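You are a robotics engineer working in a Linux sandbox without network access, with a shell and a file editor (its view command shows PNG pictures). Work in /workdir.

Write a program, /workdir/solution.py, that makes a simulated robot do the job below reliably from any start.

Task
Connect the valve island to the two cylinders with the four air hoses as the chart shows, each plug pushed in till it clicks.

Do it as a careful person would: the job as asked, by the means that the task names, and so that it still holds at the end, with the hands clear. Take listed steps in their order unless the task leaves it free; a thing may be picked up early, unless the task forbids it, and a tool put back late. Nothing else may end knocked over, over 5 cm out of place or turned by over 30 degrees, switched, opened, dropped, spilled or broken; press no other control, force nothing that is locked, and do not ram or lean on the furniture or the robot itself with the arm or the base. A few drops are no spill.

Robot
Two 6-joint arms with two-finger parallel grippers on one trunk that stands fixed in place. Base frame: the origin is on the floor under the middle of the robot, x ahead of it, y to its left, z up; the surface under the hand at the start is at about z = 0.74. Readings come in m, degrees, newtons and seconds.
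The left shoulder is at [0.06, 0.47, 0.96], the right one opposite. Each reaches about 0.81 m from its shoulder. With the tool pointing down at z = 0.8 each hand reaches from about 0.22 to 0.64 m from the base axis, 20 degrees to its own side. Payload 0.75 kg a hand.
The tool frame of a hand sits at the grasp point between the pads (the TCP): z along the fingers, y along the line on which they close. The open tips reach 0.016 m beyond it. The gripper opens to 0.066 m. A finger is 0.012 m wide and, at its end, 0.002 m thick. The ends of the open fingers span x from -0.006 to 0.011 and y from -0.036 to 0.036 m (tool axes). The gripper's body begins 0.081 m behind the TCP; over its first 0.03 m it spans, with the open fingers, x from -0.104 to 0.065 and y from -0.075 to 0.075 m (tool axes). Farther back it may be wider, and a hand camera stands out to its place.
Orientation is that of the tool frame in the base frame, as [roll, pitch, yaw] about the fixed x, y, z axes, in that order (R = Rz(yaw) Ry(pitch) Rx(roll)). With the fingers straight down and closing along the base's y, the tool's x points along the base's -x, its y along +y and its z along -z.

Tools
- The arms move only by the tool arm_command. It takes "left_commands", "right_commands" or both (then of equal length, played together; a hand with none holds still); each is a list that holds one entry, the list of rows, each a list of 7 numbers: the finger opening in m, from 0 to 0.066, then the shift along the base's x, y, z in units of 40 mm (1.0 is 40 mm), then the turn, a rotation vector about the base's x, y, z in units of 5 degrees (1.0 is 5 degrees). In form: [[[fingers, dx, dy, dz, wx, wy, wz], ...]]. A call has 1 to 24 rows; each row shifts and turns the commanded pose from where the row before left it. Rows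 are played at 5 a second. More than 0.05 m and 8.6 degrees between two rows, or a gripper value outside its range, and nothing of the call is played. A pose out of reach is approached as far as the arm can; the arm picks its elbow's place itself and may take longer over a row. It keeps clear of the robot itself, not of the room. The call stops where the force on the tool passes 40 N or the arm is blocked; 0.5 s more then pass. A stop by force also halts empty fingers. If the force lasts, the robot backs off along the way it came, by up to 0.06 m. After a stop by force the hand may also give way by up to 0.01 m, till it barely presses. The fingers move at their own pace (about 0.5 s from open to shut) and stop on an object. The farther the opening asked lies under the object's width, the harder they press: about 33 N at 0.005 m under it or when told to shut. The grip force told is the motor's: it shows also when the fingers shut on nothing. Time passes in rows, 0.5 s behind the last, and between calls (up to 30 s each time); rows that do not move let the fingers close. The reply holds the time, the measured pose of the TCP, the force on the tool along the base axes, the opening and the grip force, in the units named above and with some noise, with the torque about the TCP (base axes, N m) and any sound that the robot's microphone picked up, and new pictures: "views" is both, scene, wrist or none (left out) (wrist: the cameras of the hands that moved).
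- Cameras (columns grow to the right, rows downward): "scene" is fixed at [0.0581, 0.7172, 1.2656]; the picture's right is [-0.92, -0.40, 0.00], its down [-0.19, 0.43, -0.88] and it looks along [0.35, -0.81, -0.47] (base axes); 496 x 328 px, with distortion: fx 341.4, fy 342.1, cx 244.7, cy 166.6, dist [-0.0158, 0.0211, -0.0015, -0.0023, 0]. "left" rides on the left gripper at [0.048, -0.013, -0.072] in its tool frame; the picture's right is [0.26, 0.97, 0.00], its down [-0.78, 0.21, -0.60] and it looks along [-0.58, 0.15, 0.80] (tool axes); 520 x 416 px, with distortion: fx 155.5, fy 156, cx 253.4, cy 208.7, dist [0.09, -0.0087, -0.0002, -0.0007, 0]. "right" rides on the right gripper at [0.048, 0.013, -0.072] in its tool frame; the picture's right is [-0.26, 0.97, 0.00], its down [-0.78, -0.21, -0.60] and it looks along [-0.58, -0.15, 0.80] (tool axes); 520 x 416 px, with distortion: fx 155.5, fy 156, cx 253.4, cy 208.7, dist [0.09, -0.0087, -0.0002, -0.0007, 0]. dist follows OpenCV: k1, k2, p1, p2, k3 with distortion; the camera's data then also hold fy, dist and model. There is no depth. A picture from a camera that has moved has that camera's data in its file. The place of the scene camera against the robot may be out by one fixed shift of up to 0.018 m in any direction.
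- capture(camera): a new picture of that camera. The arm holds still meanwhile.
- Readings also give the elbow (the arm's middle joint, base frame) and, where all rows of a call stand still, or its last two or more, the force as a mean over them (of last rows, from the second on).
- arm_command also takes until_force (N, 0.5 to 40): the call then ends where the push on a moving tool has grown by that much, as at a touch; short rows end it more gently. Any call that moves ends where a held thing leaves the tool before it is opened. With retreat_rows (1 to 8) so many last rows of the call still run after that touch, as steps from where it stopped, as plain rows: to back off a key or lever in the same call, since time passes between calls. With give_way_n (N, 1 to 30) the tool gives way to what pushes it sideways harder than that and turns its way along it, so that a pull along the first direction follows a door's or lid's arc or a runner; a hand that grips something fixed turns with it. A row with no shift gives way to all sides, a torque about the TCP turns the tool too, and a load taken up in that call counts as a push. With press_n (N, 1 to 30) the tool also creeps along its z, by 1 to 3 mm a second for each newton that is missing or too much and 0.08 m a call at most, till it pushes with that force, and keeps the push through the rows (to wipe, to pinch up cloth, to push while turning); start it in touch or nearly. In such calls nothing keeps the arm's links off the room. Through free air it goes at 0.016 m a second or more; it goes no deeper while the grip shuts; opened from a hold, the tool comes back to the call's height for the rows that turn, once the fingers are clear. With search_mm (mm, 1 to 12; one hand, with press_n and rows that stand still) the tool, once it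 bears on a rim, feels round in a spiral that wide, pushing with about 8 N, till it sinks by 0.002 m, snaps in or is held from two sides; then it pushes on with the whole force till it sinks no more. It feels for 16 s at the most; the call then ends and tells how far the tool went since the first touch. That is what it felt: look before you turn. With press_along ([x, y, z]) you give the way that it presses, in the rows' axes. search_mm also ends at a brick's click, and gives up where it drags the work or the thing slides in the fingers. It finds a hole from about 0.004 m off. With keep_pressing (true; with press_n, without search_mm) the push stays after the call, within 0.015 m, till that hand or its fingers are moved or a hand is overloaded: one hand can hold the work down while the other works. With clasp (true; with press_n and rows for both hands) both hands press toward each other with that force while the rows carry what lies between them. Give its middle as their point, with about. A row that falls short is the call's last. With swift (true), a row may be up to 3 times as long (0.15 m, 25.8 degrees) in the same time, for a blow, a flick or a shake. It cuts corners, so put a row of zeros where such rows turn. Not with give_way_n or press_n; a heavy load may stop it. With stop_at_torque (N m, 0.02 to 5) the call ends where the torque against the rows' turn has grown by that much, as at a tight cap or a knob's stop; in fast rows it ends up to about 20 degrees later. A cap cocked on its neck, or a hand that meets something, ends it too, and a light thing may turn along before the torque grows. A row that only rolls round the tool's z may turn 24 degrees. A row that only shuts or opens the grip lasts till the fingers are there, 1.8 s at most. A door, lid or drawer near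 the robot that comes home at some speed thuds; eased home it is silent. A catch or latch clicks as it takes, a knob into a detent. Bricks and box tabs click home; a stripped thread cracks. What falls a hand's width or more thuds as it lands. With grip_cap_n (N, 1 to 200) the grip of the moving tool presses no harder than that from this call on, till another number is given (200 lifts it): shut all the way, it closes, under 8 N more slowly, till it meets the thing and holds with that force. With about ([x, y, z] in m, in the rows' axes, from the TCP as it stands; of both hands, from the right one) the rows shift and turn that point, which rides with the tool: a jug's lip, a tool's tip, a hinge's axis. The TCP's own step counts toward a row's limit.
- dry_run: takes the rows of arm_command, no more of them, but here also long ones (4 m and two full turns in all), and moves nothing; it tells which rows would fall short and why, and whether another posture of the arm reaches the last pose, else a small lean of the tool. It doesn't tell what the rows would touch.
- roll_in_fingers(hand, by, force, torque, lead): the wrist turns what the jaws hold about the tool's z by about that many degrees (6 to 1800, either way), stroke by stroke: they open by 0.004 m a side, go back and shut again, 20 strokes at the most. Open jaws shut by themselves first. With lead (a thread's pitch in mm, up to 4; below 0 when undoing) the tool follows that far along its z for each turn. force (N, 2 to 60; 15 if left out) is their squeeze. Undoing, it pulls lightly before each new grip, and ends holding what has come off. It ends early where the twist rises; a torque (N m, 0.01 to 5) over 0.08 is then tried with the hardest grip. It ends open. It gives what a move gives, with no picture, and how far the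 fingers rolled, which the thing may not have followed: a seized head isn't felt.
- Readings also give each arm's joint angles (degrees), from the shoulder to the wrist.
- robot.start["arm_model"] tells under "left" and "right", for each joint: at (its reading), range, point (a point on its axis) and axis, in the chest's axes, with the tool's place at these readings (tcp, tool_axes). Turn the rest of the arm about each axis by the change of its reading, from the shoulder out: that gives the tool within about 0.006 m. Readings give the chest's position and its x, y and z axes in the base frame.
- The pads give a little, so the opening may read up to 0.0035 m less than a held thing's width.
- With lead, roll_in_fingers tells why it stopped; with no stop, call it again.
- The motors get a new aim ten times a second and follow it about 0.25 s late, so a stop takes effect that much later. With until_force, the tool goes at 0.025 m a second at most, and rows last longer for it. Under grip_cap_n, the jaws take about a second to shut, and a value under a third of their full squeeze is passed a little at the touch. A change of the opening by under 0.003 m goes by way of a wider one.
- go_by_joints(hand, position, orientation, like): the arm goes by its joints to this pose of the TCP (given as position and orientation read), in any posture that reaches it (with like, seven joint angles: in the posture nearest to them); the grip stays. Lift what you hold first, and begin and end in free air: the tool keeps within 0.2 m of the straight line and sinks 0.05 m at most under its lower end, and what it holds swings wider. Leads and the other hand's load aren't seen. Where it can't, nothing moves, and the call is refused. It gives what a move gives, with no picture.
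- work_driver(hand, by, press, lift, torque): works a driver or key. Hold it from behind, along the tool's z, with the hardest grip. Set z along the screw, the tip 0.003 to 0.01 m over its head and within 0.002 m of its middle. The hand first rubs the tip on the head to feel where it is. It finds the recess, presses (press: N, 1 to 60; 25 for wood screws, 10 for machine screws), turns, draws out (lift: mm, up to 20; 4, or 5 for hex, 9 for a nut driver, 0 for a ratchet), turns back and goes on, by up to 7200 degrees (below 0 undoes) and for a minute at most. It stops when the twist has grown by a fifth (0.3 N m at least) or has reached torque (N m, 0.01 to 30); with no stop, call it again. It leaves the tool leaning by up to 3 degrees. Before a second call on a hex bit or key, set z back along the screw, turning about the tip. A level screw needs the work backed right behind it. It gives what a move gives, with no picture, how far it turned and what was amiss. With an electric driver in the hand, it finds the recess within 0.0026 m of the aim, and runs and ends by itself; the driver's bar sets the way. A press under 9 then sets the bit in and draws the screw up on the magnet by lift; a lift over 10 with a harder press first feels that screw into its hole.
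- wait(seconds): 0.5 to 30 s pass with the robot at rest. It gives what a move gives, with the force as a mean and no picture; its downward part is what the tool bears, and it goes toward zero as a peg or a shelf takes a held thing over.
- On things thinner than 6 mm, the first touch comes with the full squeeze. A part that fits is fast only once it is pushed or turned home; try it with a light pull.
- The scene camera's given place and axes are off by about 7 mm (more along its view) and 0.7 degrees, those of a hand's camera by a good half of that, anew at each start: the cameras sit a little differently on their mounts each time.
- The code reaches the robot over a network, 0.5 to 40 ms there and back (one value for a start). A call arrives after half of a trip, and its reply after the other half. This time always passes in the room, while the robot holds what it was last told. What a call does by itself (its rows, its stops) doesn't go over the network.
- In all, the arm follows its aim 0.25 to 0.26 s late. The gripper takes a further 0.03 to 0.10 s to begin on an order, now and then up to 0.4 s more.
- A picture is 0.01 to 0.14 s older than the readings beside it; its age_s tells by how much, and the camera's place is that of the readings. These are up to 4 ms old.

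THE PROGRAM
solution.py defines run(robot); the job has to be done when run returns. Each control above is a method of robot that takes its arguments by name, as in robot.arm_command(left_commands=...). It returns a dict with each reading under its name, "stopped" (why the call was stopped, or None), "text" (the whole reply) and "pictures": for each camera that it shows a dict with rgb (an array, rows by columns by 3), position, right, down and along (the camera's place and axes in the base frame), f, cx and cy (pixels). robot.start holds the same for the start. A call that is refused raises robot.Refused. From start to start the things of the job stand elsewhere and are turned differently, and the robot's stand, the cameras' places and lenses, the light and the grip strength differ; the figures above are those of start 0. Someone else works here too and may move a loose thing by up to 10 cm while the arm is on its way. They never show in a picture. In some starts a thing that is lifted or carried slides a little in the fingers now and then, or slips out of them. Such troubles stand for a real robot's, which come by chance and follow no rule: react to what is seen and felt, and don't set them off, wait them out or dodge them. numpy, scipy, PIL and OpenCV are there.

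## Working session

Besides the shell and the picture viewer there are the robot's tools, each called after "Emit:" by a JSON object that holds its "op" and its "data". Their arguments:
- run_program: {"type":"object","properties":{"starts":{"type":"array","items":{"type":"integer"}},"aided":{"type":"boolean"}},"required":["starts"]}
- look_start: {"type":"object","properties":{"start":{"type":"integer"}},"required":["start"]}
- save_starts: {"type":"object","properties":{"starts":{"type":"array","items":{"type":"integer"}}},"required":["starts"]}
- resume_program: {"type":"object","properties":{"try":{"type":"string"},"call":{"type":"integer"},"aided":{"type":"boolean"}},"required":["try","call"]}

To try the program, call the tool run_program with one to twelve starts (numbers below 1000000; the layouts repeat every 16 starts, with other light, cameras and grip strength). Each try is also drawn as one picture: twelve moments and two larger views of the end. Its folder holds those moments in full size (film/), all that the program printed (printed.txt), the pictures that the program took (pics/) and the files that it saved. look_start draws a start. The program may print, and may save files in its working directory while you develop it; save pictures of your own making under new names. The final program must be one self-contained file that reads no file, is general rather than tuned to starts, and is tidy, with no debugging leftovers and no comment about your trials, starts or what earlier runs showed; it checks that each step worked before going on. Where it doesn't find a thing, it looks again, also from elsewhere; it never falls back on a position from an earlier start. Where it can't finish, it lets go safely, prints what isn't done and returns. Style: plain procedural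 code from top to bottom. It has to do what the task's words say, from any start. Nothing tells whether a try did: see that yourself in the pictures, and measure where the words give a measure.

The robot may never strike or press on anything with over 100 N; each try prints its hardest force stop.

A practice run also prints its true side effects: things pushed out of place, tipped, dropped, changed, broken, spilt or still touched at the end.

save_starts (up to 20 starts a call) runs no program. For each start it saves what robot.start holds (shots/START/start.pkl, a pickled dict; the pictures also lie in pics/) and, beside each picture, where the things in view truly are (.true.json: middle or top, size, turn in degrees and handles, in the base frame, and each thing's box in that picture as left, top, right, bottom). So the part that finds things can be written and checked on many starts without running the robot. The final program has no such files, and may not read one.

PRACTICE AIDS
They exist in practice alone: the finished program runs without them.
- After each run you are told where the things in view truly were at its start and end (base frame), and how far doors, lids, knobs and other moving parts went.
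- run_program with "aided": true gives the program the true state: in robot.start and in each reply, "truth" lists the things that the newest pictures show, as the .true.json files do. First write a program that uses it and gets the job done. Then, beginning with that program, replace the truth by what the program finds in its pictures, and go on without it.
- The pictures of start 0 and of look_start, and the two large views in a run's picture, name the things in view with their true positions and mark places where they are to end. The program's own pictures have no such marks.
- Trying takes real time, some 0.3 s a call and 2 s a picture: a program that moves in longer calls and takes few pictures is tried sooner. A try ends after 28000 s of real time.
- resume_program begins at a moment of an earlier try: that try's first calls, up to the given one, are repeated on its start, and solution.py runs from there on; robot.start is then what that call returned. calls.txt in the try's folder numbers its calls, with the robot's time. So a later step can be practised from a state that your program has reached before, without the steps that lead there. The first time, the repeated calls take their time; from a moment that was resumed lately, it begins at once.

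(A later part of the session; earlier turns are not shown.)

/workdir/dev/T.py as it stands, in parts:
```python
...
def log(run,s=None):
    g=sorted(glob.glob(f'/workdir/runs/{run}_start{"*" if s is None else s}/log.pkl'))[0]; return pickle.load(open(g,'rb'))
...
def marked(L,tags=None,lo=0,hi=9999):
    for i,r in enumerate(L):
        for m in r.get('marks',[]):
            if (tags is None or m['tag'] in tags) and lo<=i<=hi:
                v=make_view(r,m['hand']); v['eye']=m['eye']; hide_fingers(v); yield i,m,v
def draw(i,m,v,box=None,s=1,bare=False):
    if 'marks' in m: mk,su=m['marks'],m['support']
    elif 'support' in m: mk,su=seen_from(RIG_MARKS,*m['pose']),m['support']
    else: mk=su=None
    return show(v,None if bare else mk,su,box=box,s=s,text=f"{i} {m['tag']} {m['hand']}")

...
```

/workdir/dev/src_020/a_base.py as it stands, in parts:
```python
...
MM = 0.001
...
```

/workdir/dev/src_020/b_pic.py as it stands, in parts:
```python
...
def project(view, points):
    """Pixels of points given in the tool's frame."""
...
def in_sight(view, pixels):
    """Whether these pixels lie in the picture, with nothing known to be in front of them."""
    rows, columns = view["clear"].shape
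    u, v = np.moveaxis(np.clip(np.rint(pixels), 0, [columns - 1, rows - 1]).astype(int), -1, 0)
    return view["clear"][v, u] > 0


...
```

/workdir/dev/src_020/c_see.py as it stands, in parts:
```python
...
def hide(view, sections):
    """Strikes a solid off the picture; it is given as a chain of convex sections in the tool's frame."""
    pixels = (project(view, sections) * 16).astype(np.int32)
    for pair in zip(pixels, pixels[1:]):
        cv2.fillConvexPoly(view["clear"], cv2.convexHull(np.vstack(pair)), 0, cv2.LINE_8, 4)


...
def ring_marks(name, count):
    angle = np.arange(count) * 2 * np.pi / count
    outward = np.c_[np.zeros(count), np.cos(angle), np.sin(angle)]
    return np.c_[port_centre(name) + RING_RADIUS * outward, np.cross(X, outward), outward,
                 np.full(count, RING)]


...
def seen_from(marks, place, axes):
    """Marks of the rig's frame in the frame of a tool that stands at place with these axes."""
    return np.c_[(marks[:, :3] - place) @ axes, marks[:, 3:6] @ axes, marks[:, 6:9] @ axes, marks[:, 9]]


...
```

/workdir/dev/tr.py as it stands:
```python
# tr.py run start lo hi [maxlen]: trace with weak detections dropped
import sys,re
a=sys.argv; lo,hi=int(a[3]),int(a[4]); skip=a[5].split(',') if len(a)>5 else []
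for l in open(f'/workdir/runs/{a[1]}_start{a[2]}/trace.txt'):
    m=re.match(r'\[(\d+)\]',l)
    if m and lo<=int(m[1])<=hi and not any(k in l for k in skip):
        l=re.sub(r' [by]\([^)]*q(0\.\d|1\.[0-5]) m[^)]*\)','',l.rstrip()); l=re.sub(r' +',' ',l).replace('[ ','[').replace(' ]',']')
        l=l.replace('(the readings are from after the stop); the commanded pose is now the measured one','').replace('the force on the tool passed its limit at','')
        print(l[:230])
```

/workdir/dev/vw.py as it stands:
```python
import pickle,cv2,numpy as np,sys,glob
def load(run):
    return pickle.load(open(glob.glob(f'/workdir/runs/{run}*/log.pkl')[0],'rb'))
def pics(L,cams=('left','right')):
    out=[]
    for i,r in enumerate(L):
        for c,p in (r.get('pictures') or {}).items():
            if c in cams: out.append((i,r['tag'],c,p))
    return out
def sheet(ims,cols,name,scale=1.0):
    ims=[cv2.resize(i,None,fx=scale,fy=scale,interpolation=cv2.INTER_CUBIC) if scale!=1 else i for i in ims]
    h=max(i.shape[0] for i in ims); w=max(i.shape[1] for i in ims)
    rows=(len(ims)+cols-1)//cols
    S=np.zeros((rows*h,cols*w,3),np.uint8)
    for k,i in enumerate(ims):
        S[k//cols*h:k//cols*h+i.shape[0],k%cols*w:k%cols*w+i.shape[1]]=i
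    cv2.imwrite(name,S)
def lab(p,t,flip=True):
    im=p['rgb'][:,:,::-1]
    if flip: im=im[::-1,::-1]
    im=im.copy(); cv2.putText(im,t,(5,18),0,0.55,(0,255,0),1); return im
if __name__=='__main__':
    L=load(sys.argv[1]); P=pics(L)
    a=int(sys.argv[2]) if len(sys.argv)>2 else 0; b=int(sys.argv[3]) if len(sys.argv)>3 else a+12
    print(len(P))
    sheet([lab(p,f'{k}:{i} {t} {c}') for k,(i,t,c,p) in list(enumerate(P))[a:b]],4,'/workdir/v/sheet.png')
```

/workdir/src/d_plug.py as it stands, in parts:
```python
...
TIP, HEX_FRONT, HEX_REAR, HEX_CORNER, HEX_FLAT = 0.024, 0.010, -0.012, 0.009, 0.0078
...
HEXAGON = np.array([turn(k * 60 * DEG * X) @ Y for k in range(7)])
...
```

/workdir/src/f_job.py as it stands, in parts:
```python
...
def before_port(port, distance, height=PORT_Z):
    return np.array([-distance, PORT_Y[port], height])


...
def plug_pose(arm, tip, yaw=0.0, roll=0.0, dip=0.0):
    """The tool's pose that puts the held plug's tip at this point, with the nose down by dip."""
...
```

Emit:
{"op": "run_program", "data": {"starts": [13,0,2,5,8,15,4,9], "aided": true}}

```text
start 13: the program ran to its end; ended at 776 s after 570 calls; force stops 2, the hardest at 40 N; side effects: none; picture: runs/023_start13/film.png
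truly, at the start (base frame, m): blue hose middle [0.459, -0.063, 0.745]; hose plug middle [0.403, 0.219, 0.748], turned 24.0 degrees; hose plug middle [0.474, -0.352, 0.748], turned -177.0 degrees; yellow hose middle [0.439, 0.039, 0.744]; hose plug middle [0.459, 0.329, 0.748], turned -2.0 degrees; hose plug middle [0.427, -0.251, 0.748], turned 178.0 degrees; blue hose middle [0.38, -0.095, 0.744]; hose plug middle [0.329, 0.191, 0.748], turned 10.0 degrees; hose plug middle [0.43, -0.38, 0.748], turned -170.0 degrees; yellow hose middle [0.307, -0.015, 0.744]; hose plug middle [0.303, 0.275, 0.748], turned 1.0 degrees; hose plug middle [0.311, -0.305, 0.748], turned -179.0 degrees
truly, at the end (base frame, m): blue hose middle [0.367, -0.113, 0.761]; hose plug middle [0.505, 0.016, 0.788], turned -90.0 degrees; hose plug middle [0.504, -0.23, 0.788], turned -89.0 degrees; yellow hose middle [0.392, 0.079, 0.768]; hose plug middle [0.505, 0.279, 0.788], turned -88.0 degrees; hose plug middle [0.504, -0.116, 0.788], turned -91.0 degrees; blue hose middle [0.362, 0.029, 0.763]; hose plug middle [0.505, 0.13, 0.788], turned -90.0 degrees; hose plug middle [0.505, -0.076, 0.788], turned -90.0 degrees; yellow hose middle [0.38, -0.202, 0.77]; hose plug middle [0.504, -0.024, 0.788], turned -90.0 degrees; hose plug middle [0.504, -0.38, 0.788], turned -91.0 degrees
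Setback: the plug slipped out of the fingers
Setback: the plug slipped out of the fingers
All eight plugs have clicked in.
calls 521 real 1211 s

start 0: the program ran to its end; ended at 643 s after 491 calls; force stops 0; side effects: none; picture: runs/023_start0/film.png
truly, at the start (base frame, m): blue hose middle [0.417, -0.058, 0.744]; hose plug middle [0.418, 0.232, 0.748], turned 0.0 degrees; hose plug middle [0.417, -0.348, 0.748], turned 180.0 degrees; yellow hose middle [0.346, 0.045, 0.748]; hose plug middle [0.324, 0.318, 0.748], turned 20.0 degrees; hose plug middle [0.222, -0.194, 0.748], turned 133.0 degrees; blue hose middle [0.355, -0.09, 0.746]; hose plug middle [0.286, 0.19, 0.748], turned 21.0 degrees; hose plug middle [0.37, -0.377, 0.748], turned 171.0 degrees; yellow hose middle [0.301, -0.003, 0.744]; hose plug middle [0.384, 0.274, 0.748], turned -14.0 degrees; hose plug middle [0.26, -0.285, 0.748], turned -177.0 degrees; air line chart middle [0.726, 0.056, 0.898], turned -97.0 degrees
truly, at the end (base frame, m): blue hose middle [0.315, -0.055, 0.761]; hose plug middle [0.455, 0.066, 0.788], turned -90.0 degrees; hose plug middle [0.455, -0.18, 0.788], turned -89.0 degrees; yellow hose middle [0.33, -0.148, 0.771]; hose plug middle [0.453, 0.026, 0.788], turned -90.0 degrees; hose plug middle [0.455, -0.33, 0.788], turned -92.0 degrees; blue hose middle [0.311, 0.078, 0.765]; hose plug middle [0.454, 0.18, 0.788], turned -91.0 degrees; hose plug middle [0.455, -0.026, 0.788], turned -91.0 degrees; yellow hose middle [0.342, 0.129, 0.766]; hose plug middle [0.454, 0.33, 0.788], turned -90.0 degrees; hose plug middle [0.453, -0.066, 0.788], turned -91.0 degrees; air line chart middle [0.726, 0.056, 0.898], turned -97.0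 degrees
All eight plugs have clicked in.
calls 443 real 1055 s

start 2: the program ran to its end; ended at 900 s after 667 calls; force stops 2, the hardest at 40 N; side effects: none; picture: runs/023_start2/film.png
truly, at the start (base frame, m): blue hose middle [0.46, 0.085, 0.745]; hose plug middle [0.422, 0.371, 0.748], turned 18.0 degrees; hose plug middle [0.469, -0.205, 0.748], turned -179.0 degrees; yellow hose middle [0.444, 0.191, 0.744]; hose plug middle [0.476, 0.479, 0.748], turned -3.0 degrees; hose plug middle [0.41, -0.097, 0.748], turned 174.0 degrees; blue hose middle [0.362, 0.072, 0.744]; hose plug middle [0.36, 0.362, 0.748], turned 1.0 degrees; hose plug middle [0.365, -0.218, 0.748], turned -179.0 degrees; yellow hose middle [0.311, -0.021, 0.744]; hose plug middle [0.331, 0.268, 0.748], turned -4.0 degrees; hose plug middle [0.291, -0.31, 0.748], turned 176.0 degrees
truly, at the end (base frame, m): blue hose middle [0.386, -0.016, 0.761]; hose plug middle [0.505, 0.117, 0.787], turned -92.0 degrees; hose plug middle [0.505, -0.131, 0.788], turned -88.0 degrees; yellow hose middle [0.403, 0.168, 0.768]; hose plug middle [0.504, 0.38, 0.788], turned -90.0 degrees; hose plug middle [0.505, -0.016, 0.788], turned -90.0 degrees; blue hose middle [0.362, 0.128, 0.762]; hose plug middle [0.505, 0.23, 0.788], turned -91.0 degrees; hose plug middle [0.505, 0.024, 0.788], turned -90.0 degrees; yellow hose middle [0.381, -0.104, 0.764]; hose plug middle [0.504, 0.076, 0.788], turned -89.0 degrees; hose plug middle [0.504, -0.28, 0.788], turned -91.0 degrees
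Setback: the plug slipped out of the fingers
Setback: the plug sat badly in the fingers
Setback: the port PUSHER IN was not made out
Setback: the port GATE IN was not made out
Setback: the plug sat badly in the fingers
All eight plugs have clicked in.
calls 608 real 1676 s

start 5: the program ran to its end; ended at 651 s after 482 calls; force stops 1, the hardest at 40 N; side effects: none; picture: runs/023_start5/film.png
truly, at the start (base frame, m): blue hose middle [0.442, -0.026, 0.745]; hose plug middle [0.447, 0.263, 0.748], turned -6.0 degrees; hose plug middle [0.451, -0.316, 0.748], turned 180.0 degrees; yellow hose middle [0.458, 0.052, 0.744]; hose plug middle [0.472, 0.337, 0.748], turned 9.0 degrees; hose plug middle [0.371, -0.221, 0.748], turned 156.0 degrees; blue hose middle [0.351, 0.04, 0.744]; hose plug middle [0.352, 0.33, 0.748], turned 0.0 degrees; hose plug middle [0.349, -0.25, 0.748], turned 179.0 degrees; yellow hose middle [0.315, 0.118, 0.744]; hose plug middle [0.3, 0.407, 0.748], turned 3.0 degrees; hose plug middle [0.33, -0.172, 0.748], turned -177.0 degrees
truly, at the end (base frame, m): blue hose middle [0.394, -0.008, 0.76]; hose plug middle [0.505, 0.117, 0.788], turned -92.0 degrees; hose plug middle [0.505, -0.13, 0.788], turned -89.0 degrees; yellow hose middle [0.398, 0.172, 0.765]; hose plug middle [0.504, 0.38, 0.788], turned -88.0 degrees; hose plug middle [0.505, -0.016, 0.788], turned -90.0 degrees; blue hose middle [0.362, 0.123, 0.761]; hose plug middle [0.504, 0.23, 0.788], turned -91.0 degrees; hose plug middle [0.505, 0.024, 0.788], turned -89.0 degrees; yellow hose middle [0.382, -0.101, 0.764]; hose plug middle [0.505, 0.076, 0.788], turned -90.0 degrees; hose plug middle [0.504, -0.28, 0.788], turned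 -91.0 degrees; air line chart middle [0.755, -0.04, 0.898], turned -86.0 degrees
Setback: the port GATE IN was not made out
All eight plugs have clicked in.
calls 438 real 1095 s

start 8: the program ran to its end; ended at 891 s after 578 calls; force stops 1, the hardest at 40 N; side effects: none; picture: runs/023_start8/film.png
truly, at the start (base frame, m): blue hose middle [0.412, 0.061, 0.746]; hose plug middle [0.377, 0.348, 0.748], turned 10.0 degrees; hose plug middle [0.424, -0.228, 0.748], turned 179.0 degrees; yellow hose middle [0.382, 0.085, 0.745]; hose plug middle [0.412, 0.372, 0.748], turned 0.0 degrees; hose plug middle [0.309, -0.196, 0.748], turned 163.0 degrees; blue hose middle [0.348, 0.124, 0.746]; hose plug middle [0.317, 0.412, 0.748], turned 6.0 degrees; hose plug middle [0.384, -0.164, 0.748], turned -171.0 degrees; yellow hose middle [0.248, 0.021, 0.744]; hose plug middle [0.231, 0.311, 0.748], turned 3.0 degrees; hose plug middle [0.265, -0.268, 0.748], turned -177.0 degrees; air line chart middle [0.749, -0.047, 0.898], turned -96.0 degrees
truly, at the end (base frame, m): blue hose middle [0.325, -0.132, 0.745]; hose plug middle [0.275, 0.153, 0.748], turned -2.0 degrees; hose plug middle [0.373, -0.417, 0.748], turned -174.0 degrees; yellow hose middle [0.293, 0.12, 0.756]; hose plug middle [0.261, 0.388, 0.748], turned -3.0 degrees; hose plug middle [0.455, -0.016, 0.788], turned -89.0 degrees; blue hose middle [0.281, 0.193, 0.757]; hose plug middle [0.261, 0.463, 0.748], turned -12.0 degrees; hose plug middle [0.455, 0.024, 0.788], turned -87.0 degrees; yellow hose middle [0.276, -0.073, 0.755]; hose plug middle [0.454, 0.076, 0.788], turned -91.0 degrees; hose plug middle [0.283, -0.33, 0.748], turned -161.0 degrees;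 air line chart middle [0.749, -0.047, 0.898], turned -96.0 degrees
Setback: the plug slipped out of the fingers
Setback: the plug sat badly in the fingers
Setback: a plug was no longer where it had been seen
Setback: a plug was no longer where it had been seen
Setback: the other end of a blue hose was not found
Setback: the other end of a blue hose was not found
Setback: the other end of a blue hose was not found
Not connected: GATE IN, GATE OUT, 1A, PUSHER OUT, PUSHER IN
calls 523 real 1489 s

start 15: the program ran to its end; ended at 334 s after 312 calls; force stops 0; side effects: none; picture: runs/023_start15/film.png
truly, at the start (base frame, m): blue hose middle [0.4, -0.089, 0.744]; hose plug middle [0.399, 0.201, 0.748], turned 0.0 degrees; hose plug middle [0.402, -0.38, 0.748], turned -180.0 degrees; yellow hose middle [0.368, 0.074, 0.744]; hose plug middle [0.399, 0.362, 0.748], turned -6.0 degrees; hose plug middle [0.337, -0.214, 0.748], turned 174.0 degrees; blue hose middle [0.281, -0.083, 0.744]; hose plug middle [0.282, 0.207, 0.748], turned 0.0 degrees; hose plug middle [0.282, -0.373, 0.748], turned -179.0 degrees; yellow hose middle [0.284, 0.105, 0.746]; hose plug middle [0.238, 0.383, 0.748], turned -1.0 degrees; hose plug middle [0.434, -0.127, 0.748], turned -132.0 degrees; air line chart middle [0.749, -0.097, 0.898], turned -88.0 degrees
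truly, at the end (base frame, m): blue hose middle [0.321, 0.174, 0.752]; hose plug middle [0.302, 0.456, 0.748], turned 0.0 degrees; hose plug middle [0.455, -0.026, 0.788], turned -90.0 degrees; yellow hose middle [0.281, -0.126, 0.753]; hose plug middle [0.454, 0.026, 0.788], turned -90.0 degrees; hose plug middle [0.259, -0.395, 0.748], turned -173.0 degrees; blue hose middle [0.275, -0.082, 0.744]; hose plug middle [0.283, 0.208, 0.748], turned -3.0 degrees; hose plug middle [0.283, -0.372, 0.748], turned -179.0 degrees; yellow hose middle [0.251, 0.144, 0.751]; hose plug middle [0.227, 0.4, 0.748], turned -23.0 degrees; hose plug middle [0.437, -0.042, 0.75], turned -121.0 degrees
Setback: a plug was no longer where it had been seen
Setback: the fingers missed the plug
Setback: a plug lay out of reach
Setback: a plug lay out of reach
Setback: a plug lay out of reach
Setback: a plug lay out of reach
Setback: a plug lay out of reach
Not connected: GATE IN, GATE OUT, 1A, 2B, PUSHER OUT, PUSHER IN
calls 194 real 521 s

start 4: the program ran to its end; ended at 605 s after 461 calls; force stops 0; side effects: none; picture: runs/023_start4/film.png
truly, at the start (base frame, m): blue hose middle [0.424, 0.092, 0.744]; hose plug middle [0.426, 0.382, 0.748], turned 0.0 degrees; hose plug middle [0.422, -0.198, 0.748], turned 180.0 degrees; yellow hose middle [0.321, 0.075, 0.745]; hose plug middle [0.337, 0.362, 0.748], turned -1.0 degrees; hose plug middle [0.237, -0.194, 0.748], turned 147.0 degrees; blue hose middle [0.392, -0.043, 0.744]; hose plug middle [0.374, 0.246, 0.748], turned 3.0 degrees; hose plug middle [0.409, -0.333, 0.748], turned -177.0 degrees; yellow hose middle [0.319, -0.023, 0.744]; hose plug middle [0.281, 0.265, 0.748], turned 7.0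 degrees; hose plug middle [0.367, -0.309, 0.748], turned -172.0 degrees
truly, at the end (base frame, m): blue hose middle [0.316, -0.064, 0.76]; hose plug middle [0.455, 0.066, 0.788], turned -90.0 degrees; hose plug middle [0.454, -0.18, 0.788], turned -89.0 degrees; yellow hose middle [0.332, -0.149, 0.77]; hose plug middle [0.455, 0.026, 0.788], turned -90.0 degrees; hose plug middle [0.455, -0.33, 0.788], turned -90.0 degrees; blue hose middle [0.312, 0.082, 0.763]; hose plug middle [0.455, 0.18, 0.788], turned -91.0 degrees; hose plug middle [0.455, -0.026, 0.788], turned -90.0 degrees; yellow hose middle [0.342, 0.131, 0.765]; hose plug middle [0.454, 0.329, 0.788], turned -88.0 degrees; hose plug middle [0.455, -0.066, 0.788], turned -90.0 degrees; air line chart middle [0.727, -0.099, 0.898], turned -79.0 degrees
All eight plugs have clicked in.
calls 412 real 981 s

start 9: the program ran to its end; ended at 771 s after 557 calls; force stops 3, the hardest at 43 N; side effects: none; picture: runs/023_start9/film.png
truly, at the start (base frame, m): blue hose middle [0.456, -0.017, 0.745]; hose plug middle [0.501, 0.268, 0.748], turned 1.0 degrees; hose plug middle [0.393, -0.3, 0.748], turned 169.0 degrees; yellow hose middle [0.423, 0.16, 0.745]; hose plug middle [0.479, 0.444, 0.748], turned -7.0 degrees; hose plug middle [0.383, -0.127, 0.748], turned 179.0 degrees; blue hose middle [0.426, 0.048, 0.746]; hose plug middle [0.442, 0.337, 0.748], turned -5.0 degrees; hose plug middle [0.441, -0.241, 0.748], turned -180.0 degrees; yellow hose middle [0.309, 0.097, 0.744]; hose plug middle [0.3, 0.387, 0.748], turned 2.0 degrees; hose plug middle [0.318, -0.193, 0.748], turned -178.0 degrees
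truly, at the end (base frame, m): blue hose middle [0.367, -0.018, 0.76]; hose plug middle [0.505, 0.116, 0.788], turned -89.0 degrees; hose plug middle [0.504, -0.13, 0.788], turned -90.0 degrees; yellow hose middle [0.393, 0.18, 0.765]; hose plug middle [0.505, 0.38, 0.788], turned -89.0 degrees; hose plug middle [0.504, -0.016, 0.788], turned -91.0 degrees; blue hose middle [0.362, 0.134, 0.761]; hose plug middle [0.505, 0.23, 0.788], turned -91.0 degrees; hose plug middle [0.505, 0.024, 0.788], turned -90.0 degrees; yellow hose middle [0.381, -0.103, 0.77]; hose plug middle [0.505, 0.076, 0.788], turned -89.0 degrees; hose plug middle [0.505, -0.28, 0.788], turned -91.0 degrees
Setback: a plug was no longer where it had been seen
Setback: the port GATE IN was not made out
Setback: the port GATE IN was not made out
All eight plugs have clicked in.
calls 505 real 1373 s
```

```bash
cd /workdir; for s in 0 4; do echo "== $s"; python dev/tr.py 023 $s 0 999 "rig [,sees,lower,creep,grasped,try" | awk '/push/{printf "%s", " |" $3 ":" $4; if ($NF=="True") printf " SNAP"; next} {printf "\n%s", $0}' | cut -c1-210; done
```

```text
== 0

[3] right take yellow [-213.1 -283.4 8.1] -86.6 room [30. 30.] berth -0.15 0.283
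[11] down [0.8 0. 1.] F[0 2 21] seen z 11.5 lean 0
[28] right take yellow [-203.6 -207.8 8.1] -131 room [30. 30.] berth -0.12 0.208
[36] down [1. 1.2 1.3] F[-1 -2 16] seen z 11.7 lean 0
[41] drawn 0.41 y(-135 173 7.7 y86 q2.5 m0.7) [array([26.6, 20.5])]
[53] left take yellow [-136.5 170.4 7.3] 84.9 room [24.9 21.9] berth -0.07 0.17
[60] down [-0.8 2.1 1.6] F[-9 12 16] seen z 3.6 lean 0
[65] left held [5. 0.1 7.9] tilt 21.7 yaw 0.5 roll -2 boot 0.94 metal 0.83 tip 1.00 w 16.5 reach 14
[70] seen [-8.3 0.2 -1.5] TRUE [458. 0. -1.] yaw 0 pitch 0 |5:[3.7 |8:[7.1 |12:[8.9 |15:[11.6 |18:[11.9 |20:[12.2 SNAP
[81] RESULT 1B
[88] left take blue [-175.6 196.7 7.] 112 room [30. 30.] berth -0.15 0.197
[96] down [-1.1 1.7 -0.1] F[-11 13 22] seen z 4.7 lean 0
[101] drawn 0.41 b(-125 -162 8.0 y-78 q2.7 m0.8) [array([30., 30.])]
[116] right take blue [-125.4 -171.2 8.7] -79.3 room [30. 30.] berth -0.12 0.171
[125] down [1.3 0.4 0.3] F[-5 -5 15] seen z 12.0 lean 0
[130] right held [0.3 -0.2 10.1] tilt 12.9 yaw -0.2 roll 0 boot 0.92 metal 0.68 tip 1.50 w 16.5 reach 14.1
[135] seen [-8.2 -0.1 -0.7] TRUE [457. 0. 0.] yaw 0 pitch 0 |5:[3.9 |8:[6.6 |12:[8.5 |15:[9.3 |18:[11.3 |20:[13.6 SNAP
[146] RESULT 2A
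[153] left take yellow [-74.7 281. 7.6] 74.1 room [30. 30.] berth -0.07 0.281
[161] down [-0.5 0.9 -0.] F[-8 5 16] seen z 5.7 lean 0
[166] drawn 0.41 y(-149 -168 8.0 y-93 q2.6 m0.7) [array([30., 30.])]
[180] right take yellow [-149.4 -175.2 8.] -94.6 room [30. 30.] berth -0.15 0.175
[188] down [-0.1 -0.3 1.] F[-10 -10 18] seen z 11.7 lean 0
[193] right held [1.1 -0.1 10.] tilt 12.2 yaw -0.3 roll 2 boot 0.94 metal 0.70 tip 1.53 w 16.5 reach 12.8
[198] seen [-7.2 0.7 -0.6] TRUE [459. 0. 0.] yaw 0 pitch 0 |5:[3.2 |8:[6.5 |12:[8.3 |15:[12.1 SNAP
[207] RESULT 2B
[214] right take blue [-57.3 -346.1 7.9] -89.8 room [30. 30.] berth -0.06 0.346
[221] down [-1.4 -1.4 2.3] F[-16 -5 21] seen z 9.6 lean 0
[226] drawn 0.338 b(-43 241 7.7 y89 q2.4 m0.7) [array([30., 30.])]
[238] left take blue [-42.7 240.7 7.9] 91.4 room [30. 30.] berth -0.06 0.241
[247] down [0.3 0.1 -0.6] F[-2 0 12] seen z 7.2 lean -7
[252] left held [0.6 0.1 12.3] tilt 12.3 yaw 0.0 roll 31 boot 0.93 metal 0.77 tip 1.52 w 14.6 reach 13.8
[257] seen [-7.7 -0.4 -0.9] TRUE [457. -1. 0.4] yaw 0 pitch 1 |5:[4.7 |8:[8.3 |12:[10.1 |15:[14.4 SNAP
[266] RESULT 1A
[273] left take blue [-179. 428.6 7.6] 82.5 room [30. 30.] berth -0.15 0.429
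[281] down [1.5 -0.7 -0.6] F[-5 1 20] seen z 6.1 lean 0
[286] left held [2. 0.2 8.] tilt 13.1 yaw -0.2 roll 26 boot 0.91 metal 0.83 tip 1.64 w 14.6 reach 12.2
[291] seen [-8.4 -0.7 -0.3] TRUE [457. -1. 1.] yaw 0 pitch 0 |5:[3.1 |8:[5.5 |12:[8. |15:[9.8 |18:[11.9
[308] boot [7.9 0.6 -0.6] 0.0115 |12:[9.6 SNAP
[310] RESULT GATE OUT
[317] right take blue [-88.7 -408.7 8.] -80.3 room [30. 30.] berth -0.09 0.409
[324] down [0.4 -0.4 1.8] F[-7 -1 13] seen z 9.9 lean 0
[329] right held [0.7 -0.2 10.3] tilt 15.2 yaw -0.2 roll 1 boot 0.92 metal 0.72 tip 1.53 w 16.5 reach 15.7
[334] seen [-7.5 0. -1.6] TRUE [457. 0.8 2.3] yaw 2 pitch 3 |5:[0.9 |8:[0.9
[343] right held [0.4 -0.2 8.6] tilt 13.0 yaw -0.4 roll 29 boot 0.94 metal 0.75 tip 1.68 w 14.4 reach 13.8
[348] seen [-5.5 -0.7 -1.6] TRUE [460. -0.6 -0.6] yaw 1 pitch 1 |5:[2.5 |8:[5.4 |12:[7.4 |15:[11.5 SNAP
[357] RESULT PUSHER OUT
[365] right take yellow [-208.4 -351.6 7.8] -61 room [30. 30.] berth -0.15 0.352
[372] down [-1. -0.7 1.4] F[-6 -2 20] seen z 10.8 lean 0
[377] right held [-0.6 -0.2 9.6] tilt 13.4 yaw -0.3 roll 1 boot 0.90 metal 0.66 tip 1.45 w 16.5 reach 15.3
[382] seen [-3.2 0.1 -3.8] TRUE [462. 0. -2.8] yaw 0 pitch -2 |5:[2.7 |8:[4.1 |12:[7.3 |15:[8.8 |18:[11. |20:[17.7
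[400] boot [9.3 -0.6 0.9] 0.012 |12:[9.4 |15:[10.8 |18:[14. SNAP
[404] RESULT PUSHER IN
[411] left take yellow [-103.8 403.2 7.4] 74.4 room [30. 30.] berth -0.1 0.403
[419] down [-0.7 -0.1 -1.] F[-9 1 19] seen z 6.5 lean 0
[424] left held [1.1 0.1 10.2] tilt 13.7 yaw 0.7 roll -1 boot 0.89 metal 0.77 tip 1.64 w 16.7 reach 14.1
[429] seen [-10.5 1.7 1.9] TRUE [454. 1. 2.4] yaw 0 pitch 1 |5:[4.5 |8:[7.6 |12:[9.7 |15:[13.2 SNAP
[438] RESULT GATE IN
== 4

[3] right take yellow [-229. -190.7 7.5] -123 room [30. 30.] berth -0.15 0.191
[12] down [0.8 -0.2 -3.] F[-5 -9 20] seen z 10.1 lean -7
[17] drawn 0.41 y(-138 168 7.7 y87 q2.5 m0.7) [array([30., 30.])]
[31] left take yellow [-134.7 169. 8.6] 87.2 room [30. 30.] berth -0.13 0.169
[39] down [1.1 -1.7 0.8] F[-4 2 14] seen z 9.0 lean 0
[44] left held [-0.8 0.2 10.6] tilt 14.3 yaw 0.4 roll 1 boot 0.82 metal 0.72 tip 1.54 w 16.7 reach 16.5
[49] seen [-7.3 -1. -1.1] TRUE [458. -1. 0.] yaw 0 pitch 0 |5:[3.5 |8:[7.1 |12:[8.5 |15:[11. |18:[13.4 SNAP
[59] RESULT 1B
[67] left take yellow [-193.3 266. 8.2] 95.9 room [30. 30.] berth -0.15 0.266
[75] down [1.8 -1.8 1.1] F[1 -1 18] seen z 8.6 lean 0
[92] left take blue [-100.5 249.5 8.4] 92.6 room [30. 30.] berth -0.1 0.249
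[100] down [1.2 -1. -0.1] F[-2 2 13] seen z 9.6 lean 0
[105] drawn 0.41 b(-66 -152 7.8 y-80 q2.7 m0.8) b(-37 -190 7.7 y-92 q2.6 m0.7) [array([29.8, 30.]), array([30., 30.])]
[118] right take blue [-74. -154. 7.4] -79.2 room [26.6 30.] berth -0.09 0.154
[125] down [-0.5 -1.6 2.3] F[-11 -10 16] seen z 4.7 lean 0
[130] right held [1.5 -0.5 9.5] tilt 18.0 yaw -0.8 roll 0 boot 0.90 metal 0.78 tip 1.31 w 16.7 reach 17.1
[135] seen [-8.7 -0.5 -0.] TRUE [458. -1. 0.] yaw 0 pitch 0 |5:[3.2 |8:[6.6 |12:[8.7 |15:[12.5 SNAP
[144] RESULT 2A
[151] left take yellow [-150. 264.1 8.2] 89.4 room [30. 30.] berth -0.15 0.264
[159] down [2.4 -1.5 0.8] F[2 -3 15] seen z 8.6 lean 0
[164] drawn 0.41 y(-108 -161 7.8 y-90 q2.7 m0.8) [array([30., 30.])]
[177] right take yellow [-116.4 -166.7 7.1] -91.6 room [30. 30.] berth -0.12 0.167
[184] down [0.3 -0.7 1.2] F[-9 -10 14] seen z 5.6 lean 0
[189] right held [1.9 -0.5 10.] tilt 18.5 yaw -0.2 roll 0 boot 0.94 metal 0.75 tip 1.24 w 16.7 reach 17.2
[194] seen [-8.6 -0.6 -0.9] TRUE [457. -1. 0.] yaw 0 pitch 0 |5:[3. |8:[6.6 |12:[8.4 |15:[9.6 |18:[13.6 SNAP
[204] RESULT 2B
[211] right take blue [-45. -193.8 7.7] -89.8 room [30. 30.] berth -0.06 0.194
[218] down [-0.4 -2.3 2.8] F[-15 -13 19] seen z 4.0 lean 8
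[223] drawn 0.32 b(-56 254 7.7 y83 q2.5 m0.5) [array([30., 30.])]
[238] left take blue [-51.2 260.7 8.4] 82 room [30. 30.] berth -0.06 0.261
[245] down [-0.4 0.6 0.3] F[-11 8 13] seen z 8.9 lean -4
[250] left held [0.2 0.3 11.2] tilt 15.3 yaw 1.2 roll 5 boot 0.91 metal 0.89 tip 1.71 w 16.7 reach 16.5
[255] seen [-9.2 -0.6 0.1] TRUE [458. -1. 0.] yaw 0 pitch 0 |5:[2.6 |8:[5.4 |12:[7.1 |15:[9.9 |18:[12. SNAP
[265] RESULT 1A
[272] left take blue [-190.3 410.1 8.3] 79.7 room [30. 30.] berth -0.15 0.41
[280] down [2.3 -0.4 -0.] F[-8 2 28] seen z 8.8 lean 0
[285] left held [-0.6 0.3 10.5] tilt 14.0 yaw 1.1 roll -0 boot 0.90 metal 0.78 tip 1.65 w 16.7 reach 16.1
[290] seen [-7.8 -0.9 -0.2] TRUE [458. -1. 0.] yaw 0 pitch 0 |5:[3.2 |8:[7. |12:[8.3 |15:[11.8 |18:[13.9 SNAP
[300] RESULT GATE OUT
[307] right take blue [-86.7 -406.2 7.2] -78 room [30. 30.] berth -0.09 0.406
[314] down [-0.9 -1.6 1.9] F[-9 -2 19] seen z 4.9 lean 0
[319] right held [1.8 -0.5 9.9] tilt 17.4 yaw -0.2 roll 0 boot 0.89 metal 0.73 tip 1.31 w 16.7 reach 16.4
[324] seen [-8.1 0.1 -0.8] TRUE [458. 0. -0.6] yaw 0 pitch 1 |5:[4. |8:[7.1 |12:[9. |15:[12.5 SNAP
[333] RESULT PUSHER OUT
[340] right take yellow [-190.7 -376.3 7.1] -73.9 room [30. 30.] berth -0.15 0.376
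[346] down [-0.1 -0.3 3.] F[-6 -3 15] seen z 3.9 lean 0
[351] right held [0.7 -0.5 11.2] tilt 17.5 yaw 0.6 roll 1 boot 0.92 metal 0.83 tip 1.30 w 16.7 reach 17.9
[361] seen [-7.5 2.1 4.5] TRUE [459. 1. 5.] yaw 0 pitch 0 |5:[3.5 |8:[6.2 |12:[8.1 |15:[9. |18:[13.4 SNAP
[371] RESULT PUSHER IN
[378] left take yellow [-113.5 382.8 7.6] 69.5 room [30. 30.] berth -0.11 0.383
[386] down [-0.6 0.9 1.4] F[-8 2 22] seen z 7.6 lean 0
[391] left held [0.9 0.1 9.8] tilt 15.2 yaw -0.4 roll 3 boot 0.91 metal 0.78 tip 1.70 w 16.7 reach 15.4
[398] seen [-7. -1.5 -0.] TRUE [461. -1.2 -0.4] yaw 2 pitch -1 |5:[3. |8:[4.9 |12:[6.4 |15:[9.6 SNAP
[407] RESULT GATE IN
```

```bash
cd /workdir; python - <<'EOF'
import pickle,numpy as np
L=pickle.load(open('runs/023_start0/log.pkl','rb'))
last={}
for i,r in enumerate(L):
    for t in r.get('truth',[]) if r.get('pictures') else []:
        if t['name']=='hose plug' and t['centre'][0]>0.445 and t['centre'][2]>0.78:
            k=round(t['centre'][1],2); v=t['centre'][0]
            if last.get(k)!=v: print(i,k,t['centre'],t['yaw'],t['tilt']); last[k]=v
EOF
```

```text
87 0.03 [0.453, 0.026, 0.788] -90.0 89
152 -0.03 [0.455, -0.026, 0.788] -90.0 90
213 -0.07 [0.453, -0.066, 0.788] -90.0 89
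272 0.07 [0.455, 0.066, 0.788] -90.0 91
305 0.18 [0.452, 0.18, 0.788] -91.0 89
316 0.18 [0.454, 0.18, 0.788] -92.0 89
363 -0.18 [0.455, -0.18, 0.788] -90.0 90
397 -0.33 [0.45, -0.33, 0.788] -91.0 90
410 -0.33 [0.455, -0.33, 0.788] -92.0 89
```

```bash
cd /workdir; cat > dev/br.sh <<'EOF'
#!/bin/bash
# br.sh run start lo hi [skip]: brief trace
cd /workdir; python dev/tr.py $1 $2 $3 $4 "${5:-rig [,sees,lower,creep,grasped,try}" | awk '/ push /{printf "%s", " |" $3 ":" $4; if ($NF=="True") printf " SNAP"; next} {printf "\n%s", $0}' | sed 's/ berth.*//; s/room \[30. 30.\]//; s/\[array.*30., 30.\])\]//' | cut -c1-200; echo
EOF
chmod +x dev/br.sh; for s in 2 5 9; do echo "== $s"; grep -n "FAILED\|stopped" runs/023_start$s/trace.txt | cut -c1-110; done; python dev/tr.py 023 5 370 440 "sees,lower,push"; python dev/tr.py 023 9 385 480 "sees,lower,push"
```

```text
== 2
63:[75] stopped: stopped in row 9 (left hand): the held thing left the tool; the commanded pose is now the mea
64:[75] FAILED the plug slipped out of the fingers
206:[260] FAILED the plug sat badly in the fingers
244:[309] stopped: stopped in row 2 (left hand): the force on the tool passed its limit at 40 N (the readings 
335:[424] FAILED the port PUSHER IN was not made out
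402:[508] FAILED the port GATE IN was not made out
421:[540] FAILED the plug sat badly in the fingers
459:[590] stopped: stopped in row 3 (left hand): the force on the tool passed its limit at 40 N (the readings 
== 5
212:[259] stopped: stopped in row 1 (left hand): the force on the tool passed its limit at 40 N (the readings 
329:[390] FAILED the port GATE IN was not made out
== 9
72:[89] FAILED a plug was no longer where it had been seen
124:[152] stopped: stopped in row 2 (right hand): the force on the tool passed its limit at 40 N (the readings
342:[418] FAILED the port GATE IN was not made out
347:[427] stopped: stopped in row 2 (left hand): the force on the tool passed its limit at 40 N (the readings 
368:[455] FAILED the port GATE IN was not made out
371:[462] stopped: stopped in row 3 (left hand): the force on the tool passed its limit at 43 N (the readings 
[372] left take yellow [-119.5 402.5 7.8] 77.7 room [30. 30.] berth -0.12 0.403
[379] down [1.6 0.1 1.5] F[-4 -1 13] seen z 11.9 lean 0
[381] grasped [0.9 0. 10.2] off [2. 0.4 1.6] 0.0165
[384] left held [0.8 0.1 10.5] tilt 16.3 yaw 0.8 roll 1 boot 0.80 metal 0.64 tip 1.39 w 16.5 reach 16.6
[384] try GATE IN 0 -0.3 error [0. 0. 0.] roll -0
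[385] rig [-2.6 6.1 3.4] [0. 1.7 -0.9] edge 0.951 ring 0 all [56, 45]
[386] rig [-7. -1.1 -2.4] [0.5 -2.5 0.4] edge 0.996 ring 0.12 all [46, 48, 42]
[387] rig [-1.1 -5.5 1.2] [0.5 -0.1 0.3] edge 0.974 ring 0 all [52, 53]
[388] rig [-6.4 1.9 -3.9] [0. -2.9 -0.] edge 0.994 ring 0.127 all [46, 50, 43]
[389] rig [-0.9 0.5 -0.5] [-0.2 -0.3 -0.2] edge 0.965 ring 0 all [61, 57]
[390] rig [-5.4 1.3 -3.5] [0.2 -2.7 0.1] edge 0.994 ring 0.131 all [46, 50, 44]
[390] FAILED the port GATE IN was not made out
[407] left take yellow [-117.4 403.1 7.9] 78.8 room [30. 30.] berth -0.12 0.403
[414] down [-0.7 0.5 1.5] F[-12 0 20] seen z 11.6 lean 0
[416] grasped [0.3 -0. 10.4] off [-0.9 0.3 1.7] 0.0162
[419] left held [1.3 0.2 9.7] tilt 17.4 yaw 0.7 roll 6 boot 0.76 metal 0.58 tip 1.13 w 16.2 reach 16.9
[419] try GATE IN 0 -0.3 error [0. 0. 0.] roll -0
[420] rig [-4.8 1.6 -3.4] [1. -1.3 -0.2] edge 0.962 ring 0 all [67, 58]
[421] rig [1.9 1. -1.4] [-0.1 0.2 -0.2] edge 0.996 ring 0.597 all [84, 69, 82]
[423] creep [-0.5 -0.7 0.6]
[424] creep [1. -0.2 -1.]
[424] rig [0.6 -0.2 -0.2] [0. 0.1 0.1] edge 0.996 ring 0.433 all [76, 75, 75]
[424] seen [-6.5 -0.4 -1.5] TRUE [510. 49.6 -0.6] yaw -1 pitch 1
[425] creep [-1.2 0.2 -1.]
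[426] creep [0.7 -0.4 0.1]
[427] creep [-0.6 0.3 0.1]
[428] creep [-1. -0.2 -0.5]
[433] RESULT GATE IN
[385] creep [-0.5 -0.1 0.2]
[386] creep [-0.9 0.6 0.2]
[392] RESULT PUSHER IN
[399] left take yellow [-155.6 345.1 7.8] 57.6 room [30. 30.] berth -0.15 0.345
[407] down [2.7 -0.5 1.8] F[-2 -1 21] seen z 13.4 lean 0
[409] grasped [2.2 0. 9.8] off [3.2 0.2 2.3] 0.0167
[412] left held [1.1 0.5 11.4] tilt 19.0 yaw -0.1 roll 2 boot 0.80 metal 0.67 tip 1.52 w 16.7 reach 19
[412] try GATE IN 0 -0.3 error [0. 0. 0.] roll -0
[413] rig [2.2 -9.9 0.6] [-4.9 -4.5 -3.] edge 0.907 ring 0 all [11, 47]
[414] rig [7.1 0.7 -2.8] [0.4 2.7 -0.8] edge 0.844 ring 0.0247 all [26, 28, 33]
[415] rig [-1.4 1.4 1.5] [0.2 -0.4 0.2] edge 0.918 ring 0 all [41, 38]
[416] rig [0.8 1.4 -0.8] [0.2 0. 0.] edge 0.183 ring 0 all [9, 9, 8]
[417] rig [-9.7 -15.5 1.] [-9.7 -2.9 -7.5] edge 0.825 ring 0 all [49, 54]
[418] rig [5.1 4.6 0.5] [1.1 2.9 -1.] edge 0.751 ring 0.0495 all [22, 17, 28]
[418] FAILED the port GATE IN was not made out
[427] stopped: stopped in row 2 (left hand):  40 N 
[437] left take yellow [-147.6 382.2 7.7] 69.9 room [30. 30.] berth -0.15 0.382
[444] down [1. -0.8 3.] F[-7 0 16] seen z 12.3 lean 0
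[446] grasped [-0.5 0. 10.6] off [0.7 -1.1 3.2] 0.0167
[449] left held [0.8 0.5 11.7] tilt 18.5 yaw 0.6 roll -4 boot 0.81 metal 0.72 tip 1.49 w 16.7 reach 18.9
[449] try GATE IN 0 -0.3 error [0. 0. 0.] roll -0
[450] rig [21.1 -2.7 3.2] [-3.7 3.8 -1.8] edge 0.921 ring 0 all [14, 47]
[451] rig [-1.1 0.4 0.] [0.2 0.1 -0.1] edge 0.0248 ring 0 all [5, 5, 5]
[452] rig [-7.1 -18.2 -0.5] [-5.3 -2.2 -5.] edge 0.837 ring 0 all [46, 51]
[453] rig [-0.6 -0.2 0.6] [0.1 0.1 0.] edge 0.0177 ring 0.0229 all [5, 5, 4]
[454] rig [-2.4 1.4 5.5] [0.4 1.3 0.8] edge 0.841 ring 0 all [48, 37]
[455] rig [-5.4 -0.7 1.4] [-0. -3. -0.1] edge 0.0079 ring 0.0456 all [4, 8, 6]
[455] FAILED the port GATE IN was not made out
[462] stopped: stopped in row 3 (left hand):  43 N 
[473] left take yellow [-166.3 407.1 7.9] 82.5 room [30. 30.] berth -0.15 0.407
[480] down [0.3 1.5 2.8] F[-10 0 22] seen z 12.8 lean 0
```

```bash
cd /workdir; python - <<'EOF'
exec(open('/workdir/dev/T.py').read())
ims=[]
for s,idx in ((5,(385,386,421)),(9,(413,414,450))):
    L=log('023',s)
    for i,m,v in marked(L,['rig']):
        if i in idx: ims.append(draw(i,m,v,None,1))
sheet(ims,3,'/workdir/v/a.png')
EOF
python dev/tr.py 023 2 410 424 "sees,lower,push"; python dev/tr.py 023 2 495 508 "sees,lower,push"
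```

```text
[410] down [0.3 -0.1 3.2] F[-2 0 15] seen z 8.2 lean 0
[412] grasped [-0.1 -0. 10.4] off [0.4 0.4 3.] 0.0166
[415] right held [1.2 -0.6 11.2] tilt 14.9 yaw -0.8 roll -2 boot 0.91 metal 0.72 tip 1.43 w 16.6 reach 15.2
[415] try PUSHER IN 0 -0.3 error [0. 0. 0.] roll 0
[416] rig [-4.9 7.4 3.1] [0.7 -5.8 -0.7] edge 0.963 ring 0 all [13, 63]
[417] rig [6.4 2. -3.] [-0. -0.4 -0.1] edge 0.961 ring 0.0369 all [41, 35, 42]
[418] rig [1. 1.4 1.3] [-0.1 0. -0.1] edge 0.939 ring 0 all [61, 61]
[419] rig [5.2 -1.8 -3.3] [-0.2 -0.2 -0.3] edge 0.995 ring 0.0209 all [42, 36, 39]
[420] rig [4.3 -2.2 -0.6] [-0.3 0.9 -0.3] edge 0.998 ring 0 all [49, 53]
[421] rig [-5.1 -3.9 -1.3] [-0.1 -3.3 -0.2] edge 0.996 ring 0.428 all [35, 53, 42]
[423] creep [-0.1 0.8 -0.3]
[424] creep [-2.7 1.3 -1.5]
[424] rig [4.3 1.1 -1.2] [0.3 0.1 0.3] edge 0.995 ring 0.18 all [55, 53, 55]
[424] FAILED the port PUSHER IN was not made out
[497] down [-2.1 0.8 3.8] F[-7 1 12] seen z 10.9 lean 0
[499] grasped [1. -0. 10.2] off [-1.6 0.8 4.1] 0.0145
[502] left held [1.4 0.9 11.1] tilt 15.9 yaw -0.5 roll 30 boot 0.83 metal 0.74 tip 1.64 w 14.4 reach 15.9
[502] try GATE IN 0 -0.3 error [0. 0. 0.] roll -0
[503] rig [-8.3 -3.3 -2.8] [1.1 -0.7 -0.3] edge 0.948 ring 0 all [21, 57]
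[504] rig [6.2 0.7 -1.4] [0.1 3. -0.] edge 0.961 ring 0 all [38, 29, 42]
[505] rig [-1.8 -2.4 -0.5] [2.4 -0.6 1.8] edge 0.997 ring 0 all [46, 50]
[506] rig [1.4 -0.9 -2.2] [-0.1 -0.3 0.4] edge 0.995 ring 0 all [42, 43, 41]
[507] rig [1.3 1.9 0.] [-0.4 0.7 -0.3] edge 0.949 ring 0 all [60, 59]
[508] rig [0.8 -1.2 -1.8] [-0.1 -0.5 0.3] edge 0.997 ring 0 all [47, 46, 45]
[508] FAILED the port GATE IN was not made out
```

View /workdir/v/a.png

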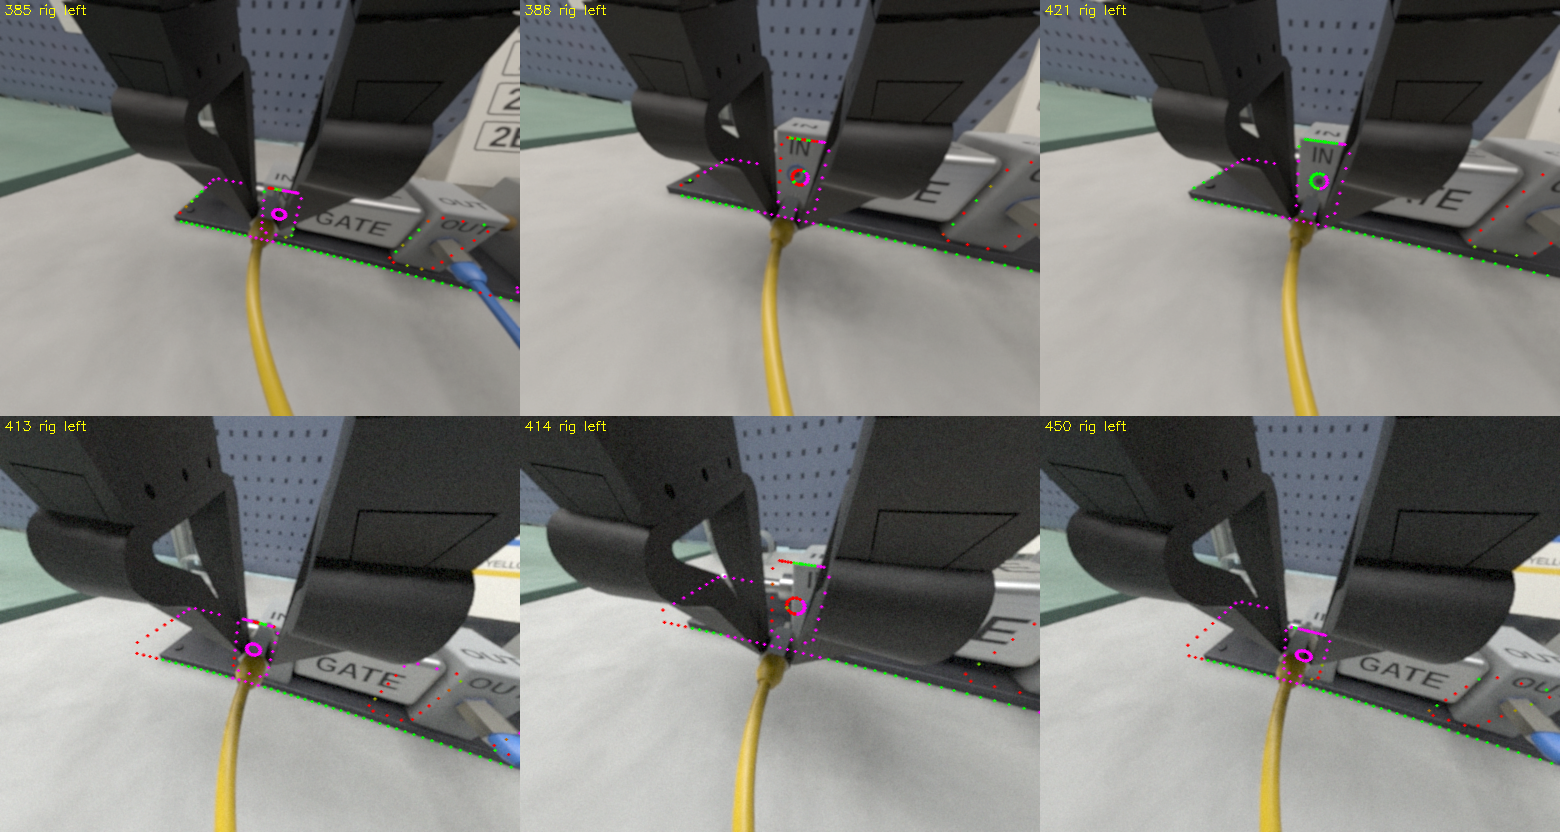

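```bash
cd /workdir; cat > dev/t34.py <<'EOF'
exec(open('/workdir/dev/T.py').read())
L=log('023',5)
for hand,side,port in (('left',1,'GATE IN'),('right',-1,'PUSHER IN')):
    i,m,v=[x for x in marked(L,['rig']) if x[1]['hand']==hand][-1]
    middle,frame=m['plug']['pose']
    hide(v, np.array([middle + (x * X + radius * HEXAGON) @ frame.T for x, radius in ((-0.07,0.012),(-TIP, HEX_FLAT), (HEX_FRONT, HEX_CORNER), (HEX_FRONT, 0.003), (TIP, 0.002))]))
    arm={'plug':m['plug']}
    print(hand)
    for dist,z in ((35,95),(35,110),(25,110),(45,110),(45,48),(60,55),(50,65)):
        row=[]
        for dy in range(-70,71,10):
            pl,ax=plug_pose(arm,before_port(port,dist*MM,z*MM)+side*dy*MM*Y)
            px=project(v,seen_from(ring_marks(port,16),pl,ax)[:,:3])
            row.append(in_sight(v,px).sum())
        print(dist,z,' '.join('%2d'%r for r in row),'size %.1f'%np.ptp(px[:,0]))
EOF
python dev/t34.py
```

```text
left
35 95 13  8  3  0  0  0  0  0  0  1  9 16 16 16 16 size 15.9
35 110 16 16 14  8  3  0  0  0  3  9 16 16 16 16 16 size 14.9
25 110 16 16 16 16  6  0  0  3  9 16 16 16 16 16 16 size 15.7
45 110 16 10  6  0  0  0  0  0  0  5 11 16 16 16 16 size 14.2
45 48  0  0  0  0  1 10 16  9  1  0  0  0  0  0  0 size 19.3
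60 55  0  0  0  0  5 13 16  9  0  0  0  0  0  0  0 size 17.0
50 65  0  0  0  0  2 10 16  9  0  0  0  0  0  3  8 size 17.0
right
35 95  0  0  0  0  0  0  0  0  0  0  5 11 16 16 16 size 16.0
35 110  6  0  0  0  0  0  0  0  0  7 13 16 16 16 16 size 14.9
25 110 16 12  8  2  0  0  0  0  7 13 16 16 16 16 16 size 15.7
45 110  0  0  0  0  0  0  0  0  0  0  7 14 16 16 16 size 14.2
45 48  0  0  0  0  9 16 13  5  0  0  0  0  0  0  0 size 19.9
60 55  0  0  0  6 15 16 11  3  0  0  0  0  0  0  0 size 17.5
50 65  0  0  0  3 10 16 10  0  0  0  0  0  0  0  0 size 17.4
```

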